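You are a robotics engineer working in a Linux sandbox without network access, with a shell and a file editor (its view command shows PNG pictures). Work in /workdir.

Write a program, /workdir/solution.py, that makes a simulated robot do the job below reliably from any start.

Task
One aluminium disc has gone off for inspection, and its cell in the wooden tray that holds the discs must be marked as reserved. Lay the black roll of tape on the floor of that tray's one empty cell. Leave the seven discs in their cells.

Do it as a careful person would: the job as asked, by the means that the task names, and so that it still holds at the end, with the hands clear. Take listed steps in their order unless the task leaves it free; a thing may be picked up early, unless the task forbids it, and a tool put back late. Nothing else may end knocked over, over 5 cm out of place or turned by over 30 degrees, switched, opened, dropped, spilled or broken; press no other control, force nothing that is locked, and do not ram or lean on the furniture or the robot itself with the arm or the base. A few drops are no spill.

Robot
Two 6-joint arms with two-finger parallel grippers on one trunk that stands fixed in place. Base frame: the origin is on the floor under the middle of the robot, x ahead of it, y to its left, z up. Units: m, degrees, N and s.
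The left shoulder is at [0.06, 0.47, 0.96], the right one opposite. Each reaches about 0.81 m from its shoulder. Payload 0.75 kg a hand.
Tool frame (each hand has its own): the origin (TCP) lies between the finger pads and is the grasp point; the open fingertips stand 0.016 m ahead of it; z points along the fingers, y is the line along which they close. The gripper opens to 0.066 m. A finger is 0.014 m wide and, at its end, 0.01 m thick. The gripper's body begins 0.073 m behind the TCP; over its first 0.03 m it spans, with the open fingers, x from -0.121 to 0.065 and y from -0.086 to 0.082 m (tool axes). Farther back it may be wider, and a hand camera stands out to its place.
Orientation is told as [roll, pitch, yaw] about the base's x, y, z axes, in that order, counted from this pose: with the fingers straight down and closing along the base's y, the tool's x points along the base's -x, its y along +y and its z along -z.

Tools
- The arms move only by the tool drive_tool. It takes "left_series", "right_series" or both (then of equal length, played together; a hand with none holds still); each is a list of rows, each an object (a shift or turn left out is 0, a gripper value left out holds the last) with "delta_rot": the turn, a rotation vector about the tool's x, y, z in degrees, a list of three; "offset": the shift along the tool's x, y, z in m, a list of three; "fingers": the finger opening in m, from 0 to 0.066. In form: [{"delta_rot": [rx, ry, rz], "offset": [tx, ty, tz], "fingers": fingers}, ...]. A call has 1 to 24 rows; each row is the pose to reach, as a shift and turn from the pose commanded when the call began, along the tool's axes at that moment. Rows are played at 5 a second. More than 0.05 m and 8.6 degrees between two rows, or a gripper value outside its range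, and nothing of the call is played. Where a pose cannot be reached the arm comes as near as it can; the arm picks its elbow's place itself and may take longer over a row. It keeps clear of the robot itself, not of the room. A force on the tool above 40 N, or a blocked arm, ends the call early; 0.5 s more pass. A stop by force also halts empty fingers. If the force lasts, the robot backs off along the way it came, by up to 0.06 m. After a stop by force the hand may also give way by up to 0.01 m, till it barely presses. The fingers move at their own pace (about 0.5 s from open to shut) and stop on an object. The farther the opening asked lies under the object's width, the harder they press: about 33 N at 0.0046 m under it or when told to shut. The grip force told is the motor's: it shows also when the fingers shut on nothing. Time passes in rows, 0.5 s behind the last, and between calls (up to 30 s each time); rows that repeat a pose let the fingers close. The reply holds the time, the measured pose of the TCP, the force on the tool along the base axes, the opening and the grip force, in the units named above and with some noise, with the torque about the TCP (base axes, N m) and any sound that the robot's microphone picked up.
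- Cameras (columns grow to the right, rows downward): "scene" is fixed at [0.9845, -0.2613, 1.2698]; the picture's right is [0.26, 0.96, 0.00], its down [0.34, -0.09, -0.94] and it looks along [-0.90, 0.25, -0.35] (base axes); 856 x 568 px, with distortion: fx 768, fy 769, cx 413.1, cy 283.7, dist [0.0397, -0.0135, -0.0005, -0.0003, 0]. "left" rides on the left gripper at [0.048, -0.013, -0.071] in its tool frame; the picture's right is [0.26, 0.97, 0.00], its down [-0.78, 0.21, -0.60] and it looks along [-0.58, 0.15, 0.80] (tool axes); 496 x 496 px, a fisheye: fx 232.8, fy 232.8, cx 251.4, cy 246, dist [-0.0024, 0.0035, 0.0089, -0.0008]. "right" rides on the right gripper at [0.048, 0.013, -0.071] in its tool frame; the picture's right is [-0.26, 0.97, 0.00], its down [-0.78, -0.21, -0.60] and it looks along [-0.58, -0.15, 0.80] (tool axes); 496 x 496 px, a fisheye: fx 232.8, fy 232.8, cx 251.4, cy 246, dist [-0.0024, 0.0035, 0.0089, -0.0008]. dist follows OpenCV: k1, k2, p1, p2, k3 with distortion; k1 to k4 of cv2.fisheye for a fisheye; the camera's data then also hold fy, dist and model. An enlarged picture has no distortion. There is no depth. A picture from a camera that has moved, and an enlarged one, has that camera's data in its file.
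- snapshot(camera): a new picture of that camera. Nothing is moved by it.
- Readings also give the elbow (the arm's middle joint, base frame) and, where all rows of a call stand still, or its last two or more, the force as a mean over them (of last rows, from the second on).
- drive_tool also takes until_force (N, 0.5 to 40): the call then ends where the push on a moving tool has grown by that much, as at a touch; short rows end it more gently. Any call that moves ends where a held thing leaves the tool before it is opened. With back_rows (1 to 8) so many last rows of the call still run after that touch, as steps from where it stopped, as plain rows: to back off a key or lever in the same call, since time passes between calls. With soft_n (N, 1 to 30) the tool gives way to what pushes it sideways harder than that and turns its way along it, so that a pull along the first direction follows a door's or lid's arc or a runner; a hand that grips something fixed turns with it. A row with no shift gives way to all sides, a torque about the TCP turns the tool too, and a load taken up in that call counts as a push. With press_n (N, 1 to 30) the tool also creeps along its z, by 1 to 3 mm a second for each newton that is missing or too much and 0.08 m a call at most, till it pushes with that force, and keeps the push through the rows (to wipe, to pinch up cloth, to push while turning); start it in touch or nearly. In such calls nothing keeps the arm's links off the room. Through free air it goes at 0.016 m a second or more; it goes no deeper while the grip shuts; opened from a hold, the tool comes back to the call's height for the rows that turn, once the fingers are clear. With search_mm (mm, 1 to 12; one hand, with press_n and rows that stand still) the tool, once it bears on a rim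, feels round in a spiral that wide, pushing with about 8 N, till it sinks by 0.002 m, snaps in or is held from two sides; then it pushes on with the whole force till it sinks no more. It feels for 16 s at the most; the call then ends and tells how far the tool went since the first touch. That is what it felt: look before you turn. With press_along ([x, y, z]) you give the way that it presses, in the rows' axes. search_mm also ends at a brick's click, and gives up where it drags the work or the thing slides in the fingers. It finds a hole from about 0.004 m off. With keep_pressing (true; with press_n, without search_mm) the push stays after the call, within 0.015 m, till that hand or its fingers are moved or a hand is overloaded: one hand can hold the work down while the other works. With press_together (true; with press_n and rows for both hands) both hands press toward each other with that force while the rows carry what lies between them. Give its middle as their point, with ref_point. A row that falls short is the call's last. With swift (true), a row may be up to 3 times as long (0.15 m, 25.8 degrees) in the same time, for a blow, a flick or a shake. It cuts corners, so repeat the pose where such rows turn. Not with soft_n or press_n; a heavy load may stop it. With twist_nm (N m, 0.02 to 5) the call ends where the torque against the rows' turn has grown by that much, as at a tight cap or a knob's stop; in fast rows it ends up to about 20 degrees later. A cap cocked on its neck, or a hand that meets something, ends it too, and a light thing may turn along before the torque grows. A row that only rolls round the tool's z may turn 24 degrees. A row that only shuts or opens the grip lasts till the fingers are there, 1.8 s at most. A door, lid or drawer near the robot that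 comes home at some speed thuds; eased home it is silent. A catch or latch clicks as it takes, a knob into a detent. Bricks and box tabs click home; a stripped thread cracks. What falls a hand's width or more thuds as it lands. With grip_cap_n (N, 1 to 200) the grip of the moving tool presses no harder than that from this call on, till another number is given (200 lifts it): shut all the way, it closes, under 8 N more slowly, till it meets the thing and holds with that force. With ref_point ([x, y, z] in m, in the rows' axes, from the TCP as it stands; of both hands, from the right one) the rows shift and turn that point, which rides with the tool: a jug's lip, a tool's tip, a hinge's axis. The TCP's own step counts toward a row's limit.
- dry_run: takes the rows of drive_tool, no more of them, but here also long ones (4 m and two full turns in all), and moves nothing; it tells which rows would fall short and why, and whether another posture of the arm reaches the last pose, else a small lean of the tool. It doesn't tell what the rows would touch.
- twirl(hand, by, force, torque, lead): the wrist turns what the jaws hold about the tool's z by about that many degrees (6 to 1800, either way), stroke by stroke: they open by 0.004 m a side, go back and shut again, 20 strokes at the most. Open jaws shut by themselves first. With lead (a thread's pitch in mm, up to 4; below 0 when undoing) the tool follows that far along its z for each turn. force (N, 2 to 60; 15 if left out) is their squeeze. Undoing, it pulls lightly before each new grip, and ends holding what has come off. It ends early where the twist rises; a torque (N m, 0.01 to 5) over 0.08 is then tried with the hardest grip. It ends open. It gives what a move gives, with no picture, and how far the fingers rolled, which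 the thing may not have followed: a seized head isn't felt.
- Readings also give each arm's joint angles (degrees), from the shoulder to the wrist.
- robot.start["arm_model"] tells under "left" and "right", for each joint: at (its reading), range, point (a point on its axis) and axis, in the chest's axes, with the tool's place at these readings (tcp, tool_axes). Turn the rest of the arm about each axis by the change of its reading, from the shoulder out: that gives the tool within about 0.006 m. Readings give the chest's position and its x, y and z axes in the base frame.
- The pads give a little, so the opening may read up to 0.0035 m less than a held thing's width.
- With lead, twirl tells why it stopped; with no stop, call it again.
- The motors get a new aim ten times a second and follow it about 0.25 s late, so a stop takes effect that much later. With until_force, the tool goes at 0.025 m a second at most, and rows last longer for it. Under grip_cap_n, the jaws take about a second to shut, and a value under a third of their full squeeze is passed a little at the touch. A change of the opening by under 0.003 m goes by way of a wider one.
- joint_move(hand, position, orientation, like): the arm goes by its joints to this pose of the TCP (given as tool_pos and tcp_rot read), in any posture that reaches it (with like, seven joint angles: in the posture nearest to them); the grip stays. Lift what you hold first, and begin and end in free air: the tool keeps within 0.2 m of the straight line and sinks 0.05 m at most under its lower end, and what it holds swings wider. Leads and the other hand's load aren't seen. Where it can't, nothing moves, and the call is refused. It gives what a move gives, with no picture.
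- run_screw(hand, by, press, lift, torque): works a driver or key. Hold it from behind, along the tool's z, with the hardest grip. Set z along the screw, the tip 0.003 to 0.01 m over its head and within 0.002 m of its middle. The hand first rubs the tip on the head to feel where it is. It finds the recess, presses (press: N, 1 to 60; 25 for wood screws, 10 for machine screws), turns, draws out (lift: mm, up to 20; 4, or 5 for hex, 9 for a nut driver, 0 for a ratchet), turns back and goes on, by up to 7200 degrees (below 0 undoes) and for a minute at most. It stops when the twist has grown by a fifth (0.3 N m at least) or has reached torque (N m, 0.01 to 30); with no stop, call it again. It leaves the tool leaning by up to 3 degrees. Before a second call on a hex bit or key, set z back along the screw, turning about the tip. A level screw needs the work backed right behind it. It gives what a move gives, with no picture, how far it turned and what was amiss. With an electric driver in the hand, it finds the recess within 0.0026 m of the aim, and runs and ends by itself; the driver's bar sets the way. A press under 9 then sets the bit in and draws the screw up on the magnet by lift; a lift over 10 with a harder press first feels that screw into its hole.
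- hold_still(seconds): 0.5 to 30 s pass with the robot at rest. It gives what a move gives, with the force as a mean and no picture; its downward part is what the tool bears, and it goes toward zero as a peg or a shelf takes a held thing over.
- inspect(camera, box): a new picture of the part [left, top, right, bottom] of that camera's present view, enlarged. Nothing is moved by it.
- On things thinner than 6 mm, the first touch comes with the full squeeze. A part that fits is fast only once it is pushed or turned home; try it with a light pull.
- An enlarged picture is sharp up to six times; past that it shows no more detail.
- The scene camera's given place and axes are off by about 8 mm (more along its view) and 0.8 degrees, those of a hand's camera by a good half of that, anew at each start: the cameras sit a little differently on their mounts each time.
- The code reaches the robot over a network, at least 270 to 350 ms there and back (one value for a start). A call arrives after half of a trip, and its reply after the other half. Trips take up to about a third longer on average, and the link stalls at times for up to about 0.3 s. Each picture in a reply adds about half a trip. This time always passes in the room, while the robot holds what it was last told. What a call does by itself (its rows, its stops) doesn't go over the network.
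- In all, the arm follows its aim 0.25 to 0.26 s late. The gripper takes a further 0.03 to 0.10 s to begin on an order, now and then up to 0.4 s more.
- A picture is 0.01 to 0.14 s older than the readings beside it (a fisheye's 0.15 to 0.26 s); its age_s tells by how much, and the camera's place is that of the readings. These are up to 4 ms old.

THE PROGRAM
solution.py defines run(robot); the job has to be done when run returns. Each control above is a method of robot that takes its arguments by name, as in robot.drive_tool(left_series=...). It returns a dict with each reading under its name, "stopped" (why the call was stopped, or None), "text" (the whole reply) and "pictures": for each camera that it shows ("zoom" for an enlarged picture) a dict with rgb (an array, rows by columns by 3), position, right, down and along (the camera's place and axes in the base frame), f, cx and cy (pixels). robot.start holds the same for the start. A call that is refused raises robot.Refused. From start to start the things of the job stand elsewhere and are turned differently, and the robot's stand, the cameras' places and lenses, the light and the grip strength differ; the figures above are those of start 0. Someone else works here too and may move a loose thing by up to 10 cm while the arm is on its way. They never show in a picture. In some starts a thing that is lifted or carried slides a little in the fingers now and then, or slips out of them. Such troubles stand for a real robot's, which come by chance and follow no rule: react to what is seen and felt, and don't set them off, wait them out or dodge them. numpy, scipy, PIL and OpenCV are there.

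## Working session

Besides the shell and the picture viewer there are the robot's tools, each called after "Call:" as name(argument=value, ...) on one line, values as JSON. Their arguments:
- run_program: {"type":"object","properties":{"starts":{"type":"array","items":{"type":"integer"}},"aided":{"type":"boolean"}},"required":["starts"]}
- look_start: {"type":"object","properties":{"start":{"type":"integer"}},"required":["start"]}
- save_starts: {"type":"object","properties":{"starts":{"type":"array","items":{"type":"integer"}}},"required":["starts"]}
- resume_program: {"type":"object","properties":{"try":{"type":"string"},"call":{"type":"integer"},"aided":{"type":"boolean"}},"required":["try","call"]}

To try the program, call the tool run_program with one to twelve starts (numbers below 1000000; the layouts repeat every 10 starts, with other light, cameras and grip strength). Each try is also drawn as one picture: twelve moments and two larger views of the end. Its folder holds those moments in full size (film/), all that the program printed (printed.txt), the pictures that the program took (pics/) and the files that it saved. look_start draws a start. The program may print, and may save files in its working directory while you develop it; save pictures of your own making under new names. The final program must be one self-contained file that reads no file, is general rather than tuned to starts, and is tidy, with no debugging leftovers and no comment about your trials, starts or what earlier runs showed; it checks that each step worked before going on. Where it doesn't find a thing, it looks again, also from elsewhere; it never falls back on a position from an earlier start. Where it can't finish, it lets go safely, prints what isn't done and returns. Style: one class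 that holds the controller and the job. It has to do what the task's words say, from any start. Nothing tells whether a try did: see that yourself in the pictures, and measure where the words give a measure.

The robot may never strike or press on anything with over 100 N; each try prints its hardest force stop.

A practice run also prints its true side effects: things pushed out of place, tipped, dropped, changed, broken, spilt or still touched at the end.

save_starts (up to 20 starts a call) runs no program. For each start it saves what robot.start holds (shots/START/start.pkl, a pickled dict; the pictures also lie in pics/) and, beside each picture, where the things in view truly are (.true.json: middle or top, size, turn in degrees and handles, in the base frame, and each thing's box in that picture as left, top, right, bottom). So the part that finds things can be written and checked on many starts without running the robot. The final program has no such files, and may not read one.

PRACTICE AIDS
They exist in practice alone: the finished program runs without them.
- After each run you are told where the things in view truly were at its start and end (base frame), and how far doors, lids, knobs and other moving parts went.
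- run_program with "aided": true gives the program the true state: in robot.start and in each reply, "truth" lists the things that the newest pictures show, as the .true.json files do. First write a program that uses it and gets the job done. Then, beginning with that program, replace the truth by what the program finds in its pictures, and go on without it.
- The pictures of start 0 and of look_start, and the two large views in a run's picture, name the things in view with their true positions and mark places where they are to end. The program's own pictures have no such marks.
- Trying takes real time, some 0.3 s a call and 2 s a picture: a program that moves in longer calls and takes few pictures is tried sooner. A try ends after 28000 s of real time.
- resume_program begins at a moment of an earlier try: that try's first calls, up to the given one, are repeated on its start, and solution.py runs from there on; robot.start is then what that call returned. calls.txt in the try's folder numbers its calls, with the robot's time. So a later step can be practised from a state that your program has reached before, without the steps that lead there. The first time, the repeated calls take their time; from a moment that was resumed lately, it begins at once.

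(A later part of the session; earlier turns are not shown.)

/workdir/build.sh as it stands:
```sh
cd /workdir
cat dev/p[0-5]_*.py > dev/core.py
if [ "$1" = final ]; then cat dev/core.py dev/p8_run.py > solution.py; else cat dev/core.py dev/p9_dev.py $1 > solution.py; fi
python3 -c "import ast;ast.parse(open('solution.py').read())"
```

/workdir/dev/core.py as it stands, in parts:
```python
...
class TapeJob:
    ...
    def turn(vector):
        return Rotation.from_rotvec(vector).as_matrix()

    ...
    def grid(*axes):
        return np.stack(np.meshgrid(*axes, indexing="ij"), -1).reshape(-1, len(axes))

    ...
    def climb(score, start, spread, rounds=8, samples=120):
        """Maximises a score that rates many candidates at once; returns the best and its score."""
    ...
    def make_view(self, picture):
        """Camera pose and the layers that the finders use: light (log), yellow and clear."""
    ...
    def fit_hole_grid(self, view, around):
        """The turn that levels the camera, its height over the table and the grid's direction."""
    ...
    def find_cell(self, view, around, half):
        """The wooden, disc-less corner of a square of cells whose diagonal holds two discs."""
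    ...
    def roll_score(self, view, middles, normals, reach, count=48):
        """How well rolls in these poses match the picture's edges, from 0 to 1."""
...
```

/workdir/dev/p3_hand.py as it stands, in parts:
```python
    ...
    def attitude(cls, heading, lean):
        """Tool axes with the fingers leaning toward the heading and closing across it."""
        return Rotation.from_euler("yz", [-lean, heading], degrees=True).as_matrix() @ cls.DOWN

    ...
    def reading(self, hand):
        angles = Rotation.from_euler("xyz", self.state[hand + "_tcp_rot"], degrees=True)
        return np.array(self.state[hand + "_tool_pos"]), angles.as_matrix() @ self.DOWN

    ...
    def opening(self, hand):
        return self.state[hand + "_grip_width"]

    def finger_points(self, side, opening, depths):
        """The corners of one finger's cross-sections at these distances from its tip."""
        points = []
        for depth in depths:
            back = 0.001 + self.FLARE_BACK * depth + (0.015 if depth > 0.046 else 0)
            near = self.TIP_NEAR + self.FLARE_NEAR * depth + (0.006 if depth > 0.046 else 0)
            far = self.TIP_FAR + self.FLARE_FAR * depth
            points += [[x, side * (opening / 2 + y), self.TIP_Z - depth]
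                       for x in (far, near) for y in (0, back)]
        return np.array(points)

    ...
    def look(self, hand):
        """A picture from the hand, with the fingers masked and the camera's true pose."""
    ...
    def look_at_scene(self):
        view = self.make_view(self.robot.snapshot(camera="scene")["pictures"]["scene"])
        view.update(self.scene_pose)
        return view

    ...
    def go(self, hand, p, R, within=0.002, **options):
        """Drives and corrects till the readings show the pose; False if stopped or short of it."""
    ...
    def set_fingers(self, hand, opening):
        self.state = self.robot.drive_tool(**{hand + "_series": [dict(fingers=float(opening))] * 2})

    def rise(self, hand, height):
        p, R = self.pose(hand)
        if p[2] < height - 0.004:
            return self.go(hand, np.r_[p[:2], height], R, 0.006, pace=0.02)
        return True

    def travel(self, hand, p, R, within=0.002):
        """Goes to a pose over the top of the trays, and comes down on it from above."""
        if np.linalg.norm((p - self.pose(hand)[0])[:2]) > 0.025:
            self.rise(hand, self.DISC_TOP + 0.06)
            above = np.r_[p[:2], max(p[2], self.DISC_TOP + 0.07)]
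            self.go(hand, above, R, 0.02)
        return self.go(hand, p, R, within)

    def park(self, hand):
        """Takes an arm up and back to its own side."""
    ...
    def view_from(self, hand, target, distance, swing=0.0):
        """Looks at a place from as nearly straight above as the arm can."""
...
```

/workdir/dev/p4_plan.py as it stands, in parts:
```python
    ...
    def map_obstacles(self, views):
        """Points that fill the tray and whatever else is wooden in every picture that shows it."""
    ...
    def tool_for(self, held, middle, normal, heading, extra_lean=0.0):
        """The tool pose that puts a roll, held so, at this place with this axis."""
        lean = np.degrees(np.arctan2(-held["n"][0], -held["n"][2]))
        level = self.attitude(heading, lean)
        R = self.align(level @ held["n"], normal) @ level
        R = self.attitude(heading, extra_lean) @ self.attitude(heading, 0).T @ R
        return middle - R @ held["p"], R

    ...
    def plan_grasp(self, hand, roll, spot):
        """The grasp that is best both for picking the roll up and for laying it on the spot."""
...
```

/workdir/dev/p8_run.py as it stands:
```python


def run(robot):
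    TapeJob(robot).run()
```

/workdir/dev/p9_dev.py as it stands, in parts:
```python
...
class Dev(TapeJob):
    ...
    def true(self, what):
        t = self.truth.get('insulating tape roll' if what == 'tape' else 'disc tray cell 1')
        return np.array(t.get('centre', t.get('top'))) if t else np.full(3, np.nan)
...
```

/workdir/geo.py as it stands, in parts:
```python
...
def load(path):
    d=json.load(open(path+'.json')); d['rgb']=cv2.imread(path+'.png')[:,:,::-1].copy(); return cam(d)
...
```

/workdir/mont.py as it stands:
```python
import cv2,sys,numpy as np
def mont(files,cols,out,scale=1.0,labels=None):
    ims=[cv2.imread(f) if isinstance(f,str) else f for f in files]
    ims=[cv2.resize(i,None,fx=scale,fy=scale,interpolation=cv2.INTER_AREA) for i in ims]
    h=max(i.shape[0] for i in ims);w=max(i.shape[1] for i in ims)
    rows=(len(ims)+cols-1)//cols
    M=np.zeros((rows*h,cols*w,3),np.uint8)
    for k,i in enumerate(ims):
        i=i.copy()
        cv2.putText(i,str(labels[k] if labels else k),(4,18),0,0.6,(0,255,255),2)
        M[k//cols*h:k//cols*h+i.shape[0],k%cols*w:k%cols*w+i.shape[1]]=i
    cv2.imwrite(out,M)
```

Call:
run_program(starts=[0,5], aided=true)

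```text
start 0: the program ran to its end; ended at 77 s after 53 calls; force stops 0; side effects: none; picture: runs/004_start0/film.png
truly, at the start (base frame, m): insulating tape roll middle [0.355, -0.042, 0.909], turned 111.0 degrees; disc tray cell 1 top [0.471, -0.139, 0.928], turned -45.0 degrees; plywood disc middle [0.511, 0.115, 0.912], turned -45.0 degrees; aluminium disc middle [0.554, -0.222, 0.937], turned -45.0 degrees; aluminium disc middle [0.552, -0.057, 0.937], turned -5.0 degrees; aluminium disc middle [0.636, -0.141, 0.937], turned -5.0 degrees; aluminium disc middle [0.634, 0.024, 0.937], turned 35.0 degrees; plywood box middle [0.621, 0.218, 0.975], turned -45.0 degrees; disc tray middle [0.635, -0.058, 0.92], turned -45.0 degrees
truly, at the end (base frame, m): insulating tape roll middle [0.477, -0.144, 0.937], turned 96.0 degrees; disc tray cell 1 top [0.471, -0.139, 0.928], turned -45.0 degrees; aluminium disc middle [0.554, -0.222, 0.937], turned -45.0 degrees; aluminium disc middle [0.552, -0.057, 0.937], turned -5.0 degrees; aluminium disc middle [0.636, -0.141, 0.937], turned -5.0 degrees; disc tray middle [0.635, -0.058, 0.92], turned -45.0 degrees; aluminium disc middle [0.634, 0.024, 0.937], turned 35.0 degrees; aluminium disc middle [0.717, -0.059, 0.937], turned 35.0 degrees; plywood disc middle [0.511, 0.115, 0.912], turned -45.0 degrees; narrow sorting tray middle [0.798, -0.221, 0.927], turned -45.0 degrees; aluminium disc middle [0.715, 0.105, 0.937], turned 75.0 degrees; aluminium disc middle [0.798, 0.022, 0.937], turned 75.0 degrees; plywood box middle [0.621, 0.218, 0.975], turned -45.0 degrees
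False tool [ 0.337 -0.028  0.92 ] E [-0.9 -0.2  0.4] dz 0.3 lens [ 1.8  1.5 -3.6] 0.69 TAPE [0.358, -0.043, 0.91] 0
  drive #30 r 46.8 by [ 0.  0. 71.] err [ -1.   -0.6 -11.5] 1.4 F [-7.5, -11.3, -7.8] w 0.0178 
  drive #31 r 48.0 by [ 1.  1. 11.] err [ 0.   0.3 -7.2] 0.9 F [1.9, 3.0, -4.7] w 0.0178 
  drive #32 r 49.2 by [ 0. -0.  7.] err [-0.1  0.3 -3.4] 0.5 F [6.0, 12.1, -2.1] w 0.0178 
LOOK v08 #33 right True tool [ 0.337 -0.028  0.986] E [-0.7  0.3  0.4] dz -1.4 lens [ 1.8  1.5 -3.6] 0.69 TAPE [0.358, -0.042, 0.978] 1
{'score': np.float64(1.0), 'heading': np.float64(38.560648596172456), 'extra_lean': np.float64(0.0), 'shift': array([ 0.002, -0.003, -0.   ])}
  drive #34 r 52.6 by [124. -97.   3.] err [-1.5  0.3 18.3] 2.5 F [-18.1, -14.1, -8.0] w 0.0178 
  drive #35 r 53.8 by [  1.  -0. -18.] err [ 1.2 -0.6  0.5] 0.2 F [-18.5, -16.4, -7.9] w 0.0178 
LOOK v09 #36 right True tool [ 0.462 -0.126  0.992] E [-0.9 -0.4  0.3] dz 0.2 lens [ 1.8  1.5 -3.6] 0.69 TAPE [0.478, -0.145, 0.981] 1
  drive #37 r 55.9 by [ -1.   1. -24.] err [ 1.7 -2.1  2.4] 0.2 F [3.4, 1.8, 5.0] w 0.0178 
  drive #38 r 57.1 by [-2.  2. -2.] err [0.3 0.  1. ] 0.2 F [3.7, 1.9, 4.6] w 0.0178 
LOOK v10 #39 right True tool [ 0.461 -0.125  0.969] E [-0.9 -0.2  0.4] dz 0.3 lens [ 1.8  1.5 -3.6] 0.69 TAPE [0.477, -0.145, 0.958] 0
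  drive #40 r 59.6 by [ -0.  -0. -11.] err [-1.  -0.4 -2. ] 0.4 F [5.5, 5.0, 4.9] w 0.0178 
  drive #41 r 60.9 by [ 1.  0. -2.] err [-0.1  0.5  1.7] 0.1 F [4.0, 2.1, 5.4] w 0.0178 
  drive #42 r 62.3 by [ 0. -1. -6.] err [0.  0.5 0.6] 0.1 F [2.0, 2.6, 5.0] w 0.0178 
  drive #43 r 63.5 by [-0. -1. -4.] err [-0.2  0.3  1.3] 0.2 F [14.4, 12.8, 14.9] w 0.0178 
  drive #44 r 65.0 by [ 0. -0. -4.] err [-0.1  0.3  4.2] 0.5 F [11.5, 11.9, 16.5] w 0.0178 
LOOK v11 #45 right True tool [ 0.461 -0.125  0.948] E [-0.8 -0.3  0.4] dz 0.3 lens [ 1.8  1.5 -3.6] 0.69 TAPE [0.477, -0.144, 0.937] 0
  drive #47 r 69.1 by [ 0.  0. 42.] err [-0.7 -0.2 -8. ] 0.6 F [-19.3, -16.7, -8.4] w 0.0308 
  drive #48 r 70.2 by [1. 0. 8.] err [ 0.   0.5 -1.4] 0.6 F [-8.2, -7.1, -2.0] w 0.0308 
  drive #50 r 73.3 by [ 0.  0. 18.] err [-0.6 -0.5  1.8] 0.2 F [-20.1, -18.4, -9.4] w 0.0658 
  drive #51 r 75.1 by [ 14. -31.  77.] err [  2.1   2.4 -15.7] 2.0 F [17.8, 15.4, 8.8] w 0.0658 
  drive #52 r 76.3 by [-2. -2. 16.] err [ 0.2 -0.3  0.1] 0.3 F [16.1, 13.0, 7.3] w 0.0658 
LOOK v12 #53 right True tool [ 0.476 -0.158  1.085] E [-0.6 -0.5  0.6] dz 0.8 lens [ 1.8  1.6 -3.7] 0.72 TAPE [0.477, -0.144, 0.937] 0

start 5: the program ran to its end; ended at 63 s after 40 calls; force stops 0; side effects: ply disc was pushed out of place; picture: runs/004_start5/film.png
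truly, at the start (base frame, m): insulating tape roll middle [0.546, 0.13, 0.909], turned 1.0 degrees; disc tray cell 1 top [0.606, -0.004, 0.928], turned -45.0 degrees; plywood disc middle [0.646, 0.25, 0.912], turned -45.0 degrees; aluminium disc middle [0.687, 0.078, 0.937], turned -5.0 degrees; aluminium disc middle [0.689, -0.087, 0.937], turned -45.0 degrees
truly, at the end (base frame, m): insulating tape roll middle [0.546, 0.13, 0.909], turned 1.0 degrees; disc tray cell 1 top [0.606, -0.004, 0.928], turned -45.0 degrees; plywood disc middle [0.681, 0.278, 0.912], turned -91.0 degrees; plywood box middle [0.772, 0.363, 0.975], turned -44.0 degrees; aluminium disc middle [0.769, 0.159, 0.937], turned 35.0 degrees; aluminium disc middle [0.687, 0.078, 0.937], turned -5.0 degrees; aluminium disc middle [0.85, 0.24, 0.937], turned 75.0 degrees; disc tray middle [0.77, 0.077, 0.92], turned -45.0 degrees; aluminium disc middle [0.852, 0.076, 0.937], turned 35.0 degrees; aluminium disc middle [0.771, -0.006, 0.937], turned -5.0 degrees; aluminium disc middle [0.933, 0.157, 0.937], turned 75.0 degrees; aluminium disc middle [0.689, -0.087, 0.937], turned -45.0 degrees
left True tool [0.563 0.15  0.959] E [-0.7 -1.7  3.7] dz 5.1 lens [-0.1  5.1 -2.3] 0.75 TAPE [0.546, 0.13, 0.909] 0
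roll [-0.093  0.153  0.   ] [2.518 0.005 0.5  ] 0.6187408
  drive #18 l 36.2 by [ -0.  -0. -14.] err [ 2.7 -1.4  6.1] 0.5 F [1.9, 0.4, 5.7] w 0.0398 
  drive #19 l 37.4 by [-3.  1. -6.] err [-0.3 -0.3  0.5] 0.5 F [3.1, 0.1, 4.8] w 0.0398 
LOOK v05 #20 left True tool [0.562 0.15  0.945] E [-1.1 -1.5  3.7] dz 5.0 lens [-0.1  5.1 -2.3] 0.75 TAPE [0.546, 0.13, 0.909] 0
roll [ 55.403 136.886   0.   ] [ 57.921 136.891   0.5  ] 0.24826096
  drive #21 l 40.6 by [ 56. 137.  -4.] err [-3.7 -2.5 -4.6] 0.8 F [-13.4, 1.0, 1.5] w 0.0398 
  drive #22 l 41.8 by [4. 3. 5.] err [-1.2 -0.2 -2.1] 0.6 F [-11.0, 1.3, 2.7] w 0.0398 
  drive #23 l 43.0 by [1. 0. 2.] err [ 0.9  1.  -1.1] 0.2 F [-8.4, 1.3, 2.3] w 0.0398 
  drive #24 l 44.2 by [-1. -1.  1.] err [ 1.2  1.2 -1. ] 0.4 F [-6.1, 2.2, 0.3] w 0.0398 
  drive #25 l 45.5 by [-1. -1.  1.] err [-0.2 -0.  -1.5] 0.3 F [-10.5, 1.0, -0.9] w 0.0398 
  drive #26 l 46.7 by [0. 0. 1.] err [-0.  -0.1 -1.2] 0.4 F [-5.4, 1.7, -1.0] w 0.0398 
  drive #27 l 48.4 by [  0.   0. -15.] err [ 4.  -0.8 14.3] 1.7 F [2.1, 1.1, 6.5] w 0.0398 
  drive #28 l 50.0 by [ -4.   1. -14.] err [ 0.3 -0.2 -2.8] 0.1 F [0.3, -0.2, 2.6] w 0.0398 
  drive #29 l 51.2 by [-0.  0.  3.] err [-0.2  0.5 -3.5] 0.8 F [2.9, 0.5, 1.9] w 0.0398 
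  drive #30 l 52.4 by [ 0. -0.  3.] err [-0.7  0.6 -3.6] 1.0 F [4.6, -0.4, 0.1] w 0.0397 
  drive #31 l 53.6 by [ 1. -1.  4.] err [-0.  -0.3 -2.4] 1.1 F [5.6, -0.3, 1.0] w 0.04 
  drive #32 l 54.9 by [0. 0. 2.] err [-0.8 -1.3 -2.4] 0.4 F [2.3, -0.9, -1.3] w 0.04 
LOOK v06 #33 left False tool [0.617 0.285 0.922] E [-1.1 -1.5  3.7] dz 5.0 lens [-0.1  5.1 -2.3] 0.75 TAPE [0.546, 0.13, 0.909] 0
width 0.0
LOOK v07 #35 left False tool [0.616 0.286 0.921] E [-1.1 -1.5  3.7] dz 5.0 lens [-0.1  5.1 -2.3] 0.75 TAPE [0.546, 0.13, 0.909] 0
  drive #36 l 59.3 by [ 0.  0. 73.] err [ -1.3   0.5 -13.6] 1.4 F [0.4, -1.7, -9.5] w 0.0 
  drive #37 l 60.5 by [ 1. -1. 14.] err [-0.4  0.8  0.2] 0.3 F [2.2, -0.3, -7.7] w 0.0 
LOOK v08 #38 left True tool [0.616 0.287 0.992] E [-2.  -0.6  3.7] dz 2.3 lens [-0.1  5.1 -2.3] 0.75 TAPE [0.546, 0.13, 0.909] 0
{'score': np.float64(0.6936377542907387), 'heading': np.float64(-40.706725298729936), 'extra_lean': np.float64(0.0), 'shift': array([-0.003, -0.003,  0.   ])}
FAIL
LOOK v09 #39 left True tool [0.616 0.287 0.993] E [-1.9 -0.4  3.7] dz 2.6 lens [-0.1  5.1 -2.3] 0.75 TAPE [0.546, 0.13, 0.909] 0
```

```bash
cd /workdir; grep -v '^  drive' runs/004_start5/printed.txt | cut -c1-220 | head -20; grep -v '^  drive' runs/004_start0/printed.txt | cut -c1-220| head -18; cat > dev/show.py <<'E'
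import sys,pickle,numpy as np,cv2
sys.path.insert(0,'.')
from mont import mont
ims=[];L=[]
for a in sys.argv[1:]:
    d,ks=a.split(':')
    for k in ks.split(','):
        v=pickle.load(open(f'runs/{d}/v{int(k):02d}.pkl','rb')); im=v['rgb'][:,:,::-1].copy()
        cs,_=cv2.findContours(v['clear8'].astype(np.uint8),cv2.RETR_LIST,cv2.CHAIN_APPROX_NONE); cv2.drawContours(im,cs,-1,(0,200,0),1)
        ims.append(im);L.append(d.split('start')[1]+':'+k)
mont(ims,min(4,len(ims)),'m1.png',.8 if len(ims)>4 else 1,L)
E
python3 dev/show.py 004_start5:0,1,4,5 004_start0:0,4,5,7,8,9,10,12
```

```text
{'score': np.float64(0.0382219880639218), 'hand': 'left', 'spot': array([ 0.621, -0.011,  0.928]), 'heading': np.float64(-34.976192635559855), 'lean': 55}
{'score': np.float64(-1.3751853367336144), 'hand': 'right', 'spot': array([ 0.621, -0.011,  0.928]), 'heading': np.float64(65.99252744787896), 'lean': 55}
LOOK v00 #3 left True tool [0.563 0.054 1.087] E [-0.4 -1.6  3.7] dz 5.1 lens [-0.1  5.  -2.6] 0.5 TAPE [0.546, 0.13, 0.909] 0
cell (array([2.357, 2.226, 0.   ]), np.float64(135.2992969158302), np.float32(0.838406), 7)
LOOK v01 #6 left True tool [0.538 0.152 1.06 ] E [-0.3 -2.1  3.6] dz 2.4 lens [-0.1  5.1 -2.3] 0.75 TAPE [0.546, 0.13, 0.909] 0
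{'score': np.float64(0.23529421635003483), 'hand': 'left', 'spot': array([ 0.608, -0.002,  0.928]), 'heading': np.float64(-34.59100640294694), 'lean': 55}
LOOK v02 #10 left True tool [0.562 0.153 0.999] E [-0.5 -1.8  3.8] dz 5.3 lens [-0.1  5.1 -2.3] 0.75 TAPE [0.546, 0.13, 0.909] 0
roll [ 0.381 -2.251  0.   ] [2.766 0.948 0.5  ] 0.62230664
LOOK v03 #16 left True tool [0.563 0.15  0.959] E [-0.7 -1.6  3.7] dz 5.0 lens [-0.1  5.1 -2.3] 0.75 TAPE [0.546, 0.13, 0.909] 0
roll [-0.155 -1.096  0.   ] [ 2.611 -0.148  0.5  ] 0.6153716
LOOK v04 #17 left True tool [0.563 0.15  0.959] E [-0.7 -1.7  3.7] dz 5.1 lens [-0.1  5.1 -2.3] 0.75 TAPE [0.546, 0.13, 0.909] 0
roll [-0.093  0.153  0.   ] [2.518 0.005 0.5  ] 0.6187408
LOOK v05 #20 left True tool [0.562 0.15  0.945] E [-1.1 -1.5  3.7] dz 5.0 lens [-0.1  5.1 -2.3] 0.75 TAPE [0.546, 0.13, 0.909] 0
roll [ 55.403 136.886   0.   ] [ 57.921 136.891   0.5  ] 0.24826096
LOOK v06 #33 left False tool [0.617 0.285 0.922] E [-1.1 -1.5  3.7] dz 5.0 lens [-0.1  5.1 -2.3] 0.75 TAPE [0.546, 0.13, 0.909] 0
width 0.0
LOOK v07 #35 left False tool [0.616 0.286 0.921] E [-1.1 -1.5  3.7] dz 5.0 lens [-0.1  5.1 -2.3] 0.75 TAPE [0.546, 0.13, 0.909] 0
LOOK v08 #38 left True tool [0.616 0.287 0.992] E [-2.  -0.6  3.7] dz 2.3 lens [-0.1  5.1 -2.3] 0.75 TAPE [0.546, 0.13, 0.909] 0
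{'score': np.float64(0.6936377542907387), 'heading': np.float64(-40.706725298729936), 'extra_lean': np.float64(0.0), 'shift': array([-0.003, -0.003,  0.   ])}
FAIL
{'score': np.float64(0.20196088301669773), 'hand': 'left', 'spot': array([ 0.466, -0.137,  0.928]), 'heading': np.float64(-60.05066359864368), 'lean': 55}
{'score': np.float64(1.0), 'hand': 'right', 'spot': array([ 0.466, -0.137,  0.928]), 'heading': np.float64(55.42335563809328), 'lean': 0}
LOOK v00 #3 right True tool [ 0.462 -0.158  1.106] E [-0.6 -0.5  0.5] dz 0.8 lens [ 1.7  1.5 -3.6] 0.62 TAPE [0.355, -0.042, 0.909] 0
cell (array([ 0.746, -2.77 ,  0.   ]), np.float64(135.08962192049327), np.float32(0.54494673), 7)
LOOK v01 #5 right True tool [ 0.374 -0.045  1.066] E [-0.7 -0.5  0.4] dz 0.9 lens [ 1.8  1.5 -3.6] 0.69 TAPE [0.355, -0.042, 0.909] 0
{'score': np.float64(1.0), 'hand': 'right', 'spot': array([ 0.472, -0.142,  0.928]), 'heading': np.float64(55.209756552385926), 'lean': 0}
LOOK v02 #12 right True tool [ 0.339 -0.028  0.99 ] E [-0.6 -0.3  0.3] dz -0.2 lens [ 1.8  1.5 -3.6] 0.69 TAPE [0.355, -0.042, 0.909] 0
roll [-0.156 -0.223  0.   ] [ 1.453 -1.302  0.5  ] 0.69340533
LOOK v03 #15 right True tool [ 0.339 -0.028  0.957] E [-0.7 -0.2  0.4] dz 0.4 lens [ 1.8  1.5 -3.6] 0.69 TAPE [0.355, -0.042, 0.909] 0
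roll [-0.035  0.022  0.   ] [ 1.418 -1.28   0.5  ] 0.66295654
LOOK v04 #16 right True tool [ 0.338 -0.028  0.957] E [-0.8 -0.2  0.4] dz 0.5 lens [ 1.8  1.5 -3.6] 0.69 TAPE [0.355, -0.042, 0.909] 0
roll [ 0.061 -0.002  0.   ] [ 1.479 -1.282  0.5  ] 0.66272056
LOOK v05 #23 right True tool [ 0.338 -0.028  0.942] E [-0.8 -0.3  0.5] dz 0.3 lens [ 1.8  1.5 -3.6] 0.69 TAPE [0.355, -0.042, 0.909] 0
roll [-0.012  0.03   0.   ] [ 1.467 -1.252  0.5  ] 0.65057683
LOOK v06 #27 right True tool [ 0.338 -0.029  0.922] E [-0.9 -0.2  0.4] dz 0.3 lens [ 1.8  1.5 -3.6] 0.69 TAPE [0.355, -0.042, 0.909] 0
width 0.0178
LOOK v07 #29 right False tool [ 0.337 -0.028  0.92 ] E [-0.9 -0.2  0.4] dz 0.3 lens [ 1.8  1.5 -3.6] 0.69 TAPE [0.358, -0.043, 0.91] 0
LOOK v08 #33 right True tool [ 0.337 -0.028  0.986] E [-0.7  0.3  0.4] dz -1.4 lens [ 1.8  1.5 -3.6] 0.69 TAPE [0.358, -0.042, 0.978] 1
```

View /workdir/m1.png

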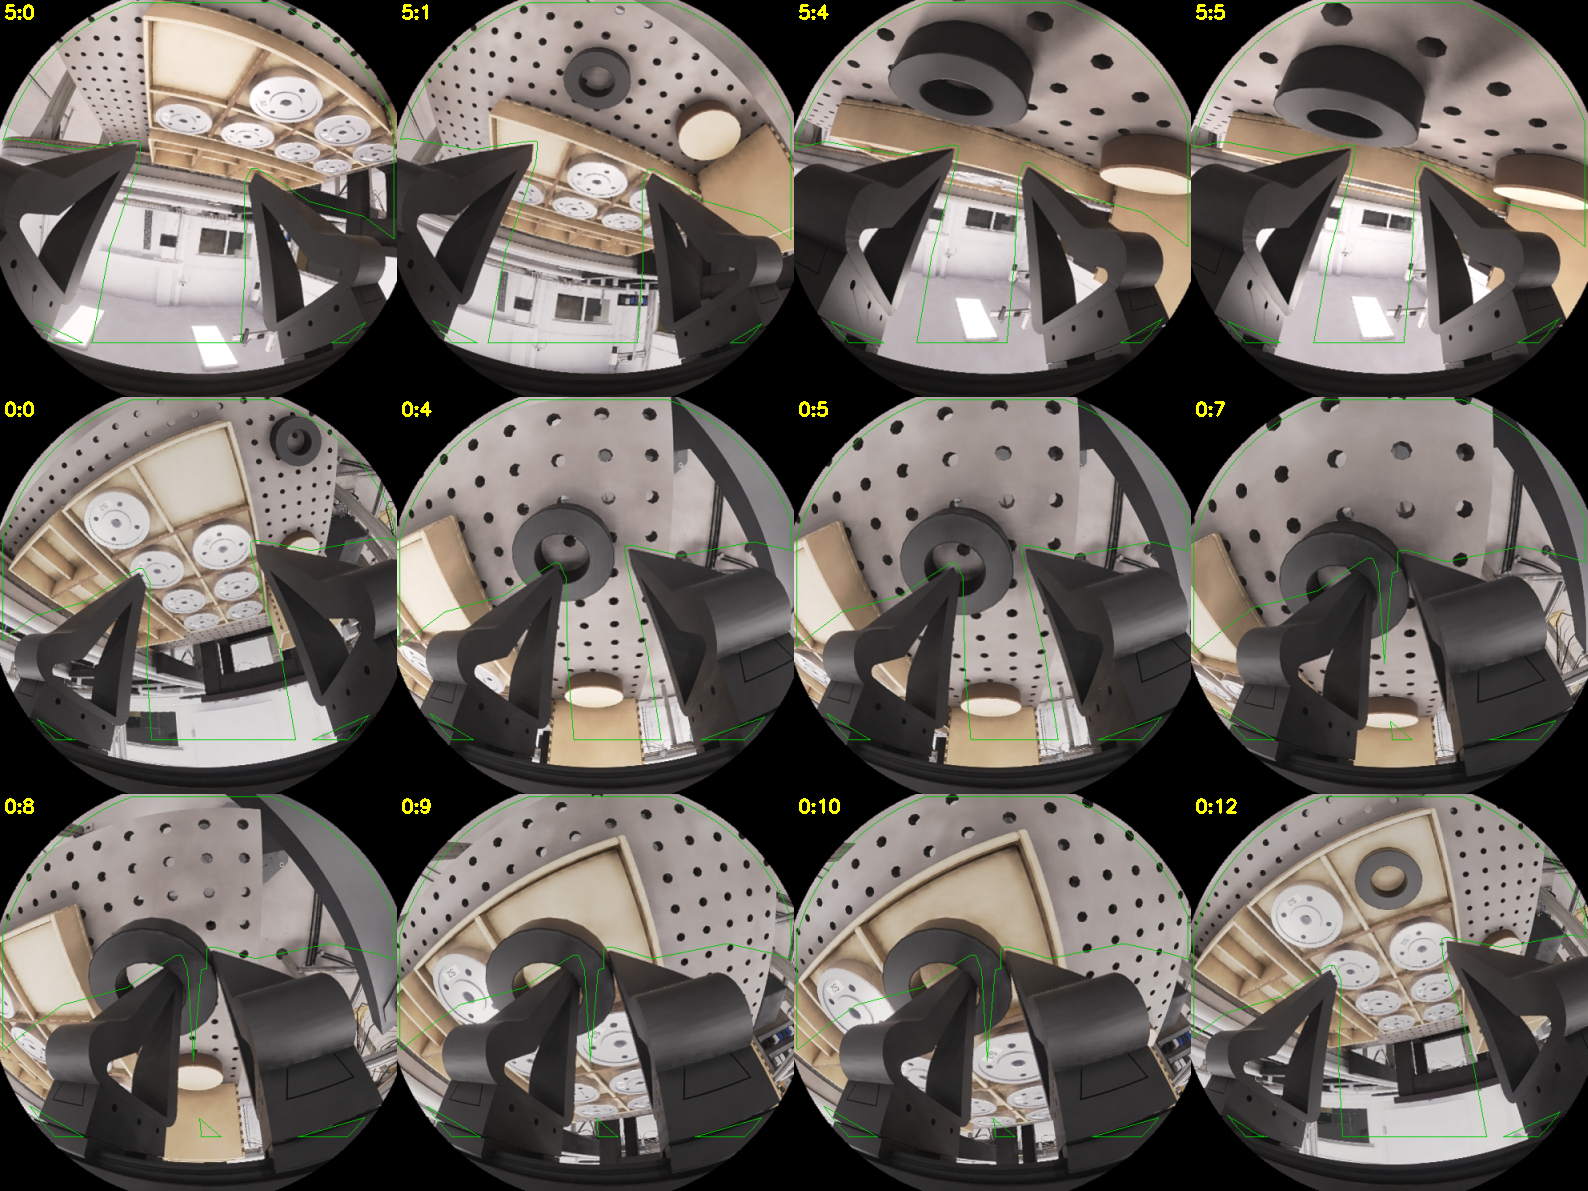

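```bash
cd /workdir; cat > dev/x_drop.py <<'E'

def run(robot):
    J = Dev(robot); self = J
    scene = self.make_view(robot.start["pictures"]["scene"])
    self.cell = self.find_cell(scene, [0.55, 0], 0.7)
    holes = self.fit_hole_grid(scene, self.cell["p"]); self.grid_direction = holes["direction"]
    hand = 'right'; self.park('left')
    p, R = self.reading(hand)
    for D in (.56,.58,.59,.595,.6,.605,.61):
        T = self.attitude(0, 45); w = self.SHOULDER[hand] + D * np.array([np.cos(.3), 0, np.sin(.3)]); q = w + .2 * T[:, 2]
        print(D, robot.dry_run(right_series=[dict(offset=list(R.T @ (q - p)), delta_rot=list(Rotation.from_matrix(R.T @ T).as_rotvec(degrees=True)))])['text'][:130])
    v1 = self.view_from(hand, self.cell["p"], 0.24)
    self.cell = self.find_cell(v1, self.cell["p"], 0.4)
    self.map_obstacles([scene, v1])
    A = self.turn([0, 0, np.radians(45)])
    for k, off in enumerate(([0, .035, 0], [-.045, 0.02, 0], [0.0, .075, 0], [-.07, .01, 0], [-.095, 0, 0])):
        self.set_fingers(hand, self.WIDE)
        self.view_from(hand, self.true('tape'), 0.22)
        t = self.truth['insulating tape roll']; print('TRUTH', t)
        self.view_from(hand, self.true('tape'), 0.16, 25); self.look_at_scene()
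        v = self.view_from(hand, self.true('tape'), 0.2)
        base = self.true('tape')
        def score(X, reach):
            n = np.c_[X[:, 3:], np.ones(len(X))]; n /= np.linalg.norm(n, axis=1, keepdims=True)
            return self.roll_score(v, X[:, :3], n, reach)
        fits = []
        for tx, ty in self.grid([-.6, 0, .6], [-.6, 0, .6]):
            x, _ = self.climb(lambda X: score(X, 3.5), np.r_[base, tx, ty], [.003, .003, .003, .2, .2], 5)
            fits.append(self.climb(lambda X: score(X, 1.5), x, [.001, .001, .002, .06, .06], 8))
        x, s = max(fits, key=lambda f: f[1]); n = np.r_[x[3:], 1]; n /= np.linalg.norm(n)
        print('FIT', (x[:3] - base) * 1000, np.degrees(np.arccos(n[2])), n, s)
        roll = dict(p=x[:3], n=n)
        plan = self.plan_grasp(hand, roll, self.cell['p']); print({k: v for k, v in plan.items() if k != 'held'})
        if plan['score'] < -.3: return
        held = plan['held']; self.set_fingers(hand, self.PINCH)
        p, R = self.tool_for(held, roll["p"], roll["n"], plan["heading"])
        self.travel(hand, p + n * .06, R, .005); self.go(hand, p + n * .03, R); self.look(hand); self.go(hand, p + n * .015, R); self.go(hand, p, R, .003, pace=.006)
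        self.set_fingers(hand, 0); self.look(hand); self.rise(hand, .99); self.look(hand)
        if self.opening(hand) < .01: print('MISSED'); continue
        q, R = self.tool_for(held, self.cell['p'] + A @ off + [0, 0, .05], self.UP, plan['heading'] if k == 0 else 45)
        self.go(hand, q, R, .004); self.look(hand); self.set_fingers(hand, .035); self.rise(hand, 1.03)
    self.set_fingers(hand, self.WIDE)
    self.view_from(hand, self.true('tape'), 0.22); print('TRUTH', self.truth['insulating tape roll'])
E
python3 - <<'E'
s=open('/workdir/dev/p3_hand.py').read()
s=s.replace("(0.015 if depth > 0.046 else 0)","(0.008 if depth > 0.046 else 0)").replace("(0.006 if depth > 0.046 else 0)","(0.001 if depth > 0.046 else 0)")
open('/workdir/dev/p3_hand.py','w').write(s)
E
sh build.sh dev/x_drop.py
```

```text
(no output)
```

Call:
run_program(starts=[2], aided=true)

```text
start 2: the program ran to its end; ended at 305 s after 214 calls; force stops 0; side effects: tape roll on the floor; picture: runs/005_start2/film.png
truly, at the start (base frame, m): insulating tape roll middle [0.355, -0.003, 0.909], turned -44.0 degrees; disc tray cell 1 top [0.475, -0.134, 0.928], turned -45.0 degrees; aluminium disc middle [0.559, -0.218, 0.937], turned -45.0 degrees; plywood disc middle [0.515, 0.12, 0.912], turned -45.0 degrees; aluminium disc middle [0.556, -0.053, 0.937], turned -5.0 degrees; aluminium disc middle [0.64, -0.136, 0.937], turned -5.0 degrees; aluminium disc middle [0.638, 0.028, 0.937], turned 35.0 degrees; disc tray middle [0.639, -0.054, 0.92], turned -45.0 degrees; plywood box middle [0.625, 0.222, 0.975], turned -45.0 degrees
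truly, at the end (base frame, m): insulating tape roll middle [-1.182, -0.063, 0.035], turned 37.0 degrees; disc tray cell 1 top [0.475, -0.135, 0.928], turned -45.0 degrees; plywood box middle [0.625, 0.222, 0.975], turned -45.0 degrees
.68 TAPE [0.415, -0.185, 0.934] 53
  drive #184 r 268.6 by [ 0.  0. 51.] err [ -0.5  -1.  -15.9] 1.8 F [1.3, 2.8, -8.0] w 0.0168 
  drive #185 r 269.8 by [ 1.  1. 16.] err [-1.5  0.7 -0.2] 0.2 F [0.9, 0.8, -6.8] w 0.0168 
LOOK v34 #186 right True tool [ 0.42  -0.205  0.99 ] E [0.5 0.  0.7] dz -1.2 lens [ 6.7  2.3 -3.2] 0.68 TAPE [0.413, -0.183, 0.985] 53
  drive #187 r 273.9 by [  7. -16.   1.] err [ 3.6  0.2 15.2] 2.1 F [-14.6, -10.9, -7.8] w 0.0167 
  drive #188 r 275.2 by [ -4.  -0. -15.] err [2.9 1.  3.1] 0.2 F [-7.8, -5.6, -1.8] w 0.0167 
  drive #189 r 276.4 by [-3. -1. -3.] err [ 0.2  0.3 -2.4] 0.4 F [6.4, 3.4, 4.9] w 0.0167 
LOOK v35 #190 right True tool [ 0.426 -0.22   0.988] E [-1.5  0.2 -0.1] dz -0.7 lens [ 6.7  2.3 -3.2] 0.68 TAPE [0.407, -0.202, 0.977] 4
  drive #192 r 281.4 by [ 0.  0. 42.] err [ -1.9  -1.4 -14.1] 1.3 F [-1.4, -2.6, -8.0] w 0.0346 
  drive #193 r 282.7 by [ 2.  1. 14.] err [ 0.3  0.3 -2.2] 0.5 F [0.0, -1.0, -7.9] w 0.0346 
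  drive #195 r 289.8 by [-1553.    94.   -12.] err [868.8 -56.7  -4.2] 71.4 F [10.8, -7.0, -2.0] w 0.0656 
  drive #196 r 293.2 by [-869.   57.    4.] err [547.2 -33.2  -3.1] 45.0 F [8.3, -1.9, 1.6] w 0.0656 
  drive #197 r 294.2 by [-547.   33.    3.] err [547.  -33.4  -2.8] 45.0 F [8.1, -1.8, 1.3] w 0.0656 
  drive #198 r 295.3 by [-547.   33.    3.] err [545.7 -34.1  -3. ] 45.0 F [6.8, -0.6, 1.3] w 0.0656 
  drive #199 r 296.3 by [-546.   34.    3.] err [545.7 -34.9  -2.2] 44.7 F [5.9, -1.2, 2.6] w 0.0656 
  drive #200 r 297.4 by [-546.   35.    2.] err [545.1 -34.7  -3.9] 44.7 F [4.5, -1.2, 2.5] w 0.0656 
  drive #201 r 298.5 by [-545.   35. -869.] err [542.1 -34.9 859.8] 44.4 F [4.4, -1.4, 3.6] w 0.0656 
  drive #202 r 299.7 by [-542.   35. -860.] err [536.4 -35.4 822.6] 44.7 F [-16.3, 6.4, -3.7] w 0.0656 
  drive #203 r 300.8 by [-536.   35. -823.] err [531.8 -36.7 840.7] 43.2 F [8.9, -3.0, 0.9] w 0.0656 
  drive #204 r 301.9 by [-532.   37. -841.] err [528.4 -36.7 823.5] 43.0 F [-4.4, 1.3, 1.5] w 0.0656 
  drive #205 r 302.9 by [-528.   37. -824.] err [525.5 -36.  822.5] 42.4 F [7.6, -1.9, 2.5] w 0.0656 
  drive #206 r 304.0 by [-525.   36. -823.] err [521.5 -36.7 817.2] 41.5 F [0.1, -0.2, 4.8] w 0.0656 
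LOOK v36 #207 right False tool [-0.605 -0.164  0.96 ] E [-1.5  0.2 -0.1] dz -0.7 lens [ 6.7  2.3 -3.2] 0.68 TAPE [-1.182, -0.063, 0.035] 90
TRUTH {'name': 'insulating tape roll', 'centre': [-1.182, -0.063, 0.035], 'size': [0.072, 0.072, 0.019], 'yaw': 37.0, 'tilt': 90, 'foot_top_z': [-0.016, 0.086]}
```

```bash
cd /workdir; grep -v '^  drive\|^LOOK' runs/005_start2/printed.txt | cut -c1-200; grep '^LOOK' runs/005_start2/printed.txt | awk '{print $2,$5,$(NF-3),$(NF-2),$(NF-1),$NF}' | tr '\n' ';'; python3 dev/show.py 005_start2:8,10,15,17,22,24,29,31,32,33,34,35
```

```text
0.56 every row is in reach
0.58 every row is in reach
0.59 every row is in reach
0.595 every row is in reach
0.6 every row is in reach
0.605 every row is in reach
0.61 right hand would fall short: row 1 (row 1: the arm is stretched; short by 0.005 m and 0.0 degrees; no clear posture reaches the la
TRUTH {'name': 'insulating tape roll', 'centre': [0.355, -0.003, 0.909], 'size': [0.072, 0.072, 0.019], 'yaw': -44.0, 'tilt': 0, 'foot_top_z': [0.9, 0.919]}
FIT [-1.269  0.05   3.979] 3.277272326786606 [0.051 0.026 0.998] 0.6973295
{'score': np.float64(0.89), 'hand': 'right', 'spot': array([ 0.475, -0.137,  0.928]), 'heading': np.float64(87.83390597474502), 'lean': 10}
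TRUTH {'name': 'insulating tape roll', 'centre': [0.454, -0.11, 0.945], 'size': [0.072, 0.072, 0.019], 'yaw': -47.0, 'tilt': 12, 'foot_top_z': [0.928, 0.962]}
FIT [-0.312  0.003  0.365] 13.1609801387796 [ 0.171 -0.15   0.974] 0.6984282
{'score': np.float64(0.9299999999999999), 'hand': 'right', 'spot': array([ 0.475, -0.137,  0.928]), 'heading': np.float64(72.44098348175254), 'lean': 5}
TRUTH {'name': 'insulating tape roll', 'centre': [0.436, -0.154, 0.946], 'size': [0.072, 0.072, 0.019], 'yaw': -69.0, 'tilt': 14, 'foot_top_z': [0.925, 0.967]}
FIT [ 1.475  0.284 -2.37 ] 13.956632369577438 [0.183 0.157 0.97 ] 0.78164554
{'score': np.float64(0.865), 'hand': 'right', 'spot': array([ 0.475, -0.137,  0.928]), 'heading': np.float64(54.95940157995133), 'lean': 15}
TRUTH {'name': 'insulating tape roll', 'centre': [0.423, -0.079, 0.935], 'size': [0.072, 0.072, 0.019], 'yaw': -102.0, 'tilt': 56, 'foot_top_z': [0.887, 0.982]}
FIT [ 0.604  0.565 -3.258] 55.737537834587876 [-0.569  0.6    0.563] 0.78192234
{'score': np.float64(0.8390724492956025), 'hand': 'right', 'spot': array([ 0.475, -0.137,  0.928]), 'heading': np.float64(47.12044084790459), 'lean': 15}
TRUTH {'name': 'insulating tape roll', 'centre': [0.413, -0.183, 0.934], 'size': [0.072, 0.072, 0.019], 'yaw': -79.0, 'tilt': 54, 'foot_top_z': [0.888, 0.981]}
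FIT [-0.038  0.263 -2.161] 53.93997868845009 [-0.591 -0.552  0.589] 0.727998
{'score': np.float64(0.8183161731644614), 'hand': 'right', 'spot': array([ 0.475, -0.137,  0.928]), 'heading': np.float64(39.14090865557081), 'lean': 0}
TRUTH {'name': 'insulating tape roll', 'centre': [-1.182, -0.063, 0.035], 'size': [0.072, 0.072, 0.019], 'yaw': 37.0, 'tilt': 90, 'foot_top_z': [-0.016, 0.086]}
v00 True [0.355, -0.003, 0.909] 0;v01 True [0.355, -0.003, 0.909] 0;v02 True [0.355, -0.003, 0.909] 0;v03 True [0.355, -0.003, 0.909] 0;v04 True [0.355, -0.003, 0.909] 0;v05 True [0.356, -0.003, 0.909] 0;v06 True [0.357, -0.001, 0.967] 0;v07 True [0.45, -0.108, 0.976] 4;v08 True [0.454, -0.11, 0.945] 12;v09 True [0.454, -0.11, 0.945] 12;v10 True [0.454, -0.11, 0.945] 12;v11 True [0.454, -0.11, 0.945] 12;v12 True [0.457, -0.11, 0.945] 12;v13 True [0.456, -0.108, 0.973] 12;v14 True [0.431, -0.157, 0.977] 2;v15 True [0.436, -0.154, 0.946] 14;v16 True [0.436, -0.154, 0.946] 14;v17 True [0.436, -0.154, 0.946] 14;v18 True [0.436, -0.154, 0.946] 14;v19 True [0.438, -0.15, 0.946] 13;v20 True [0.438, -0.149, 0.982] 13;v21 True [0.424, -0.081, 0.98] 1;v22 True [0.423, -0.079, 0.935] 56;v23 True [0.423, -0.079, 0.935] 56;v24 True [0.423, -0.079, 0.935] 56;v25 False [0.423, -0.079, 0.935] 56;v26 True [0.421, -0.076, 0.934] 53;v27 False [0.422, -0.076, 0.963] 54;v28 True [0.42, -0.177, 0.99] 6;v29 True [0.413, -0.183, 0.934] 54;v30 True [0.413, -0.183, 0.934] 54;v31 True [0.413, -0.183, 0.934] 54;v32 True [0.413, -0.183, 0.934] 54;v33 True [0.415, -0.185, 0.934] 53;v34 True [0.413, -0.183, 0.985] 53;v35 True [0.407, -0.202, 0.977] 4;v36 False [-1.182, -0.063, 0.035] 90;
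```

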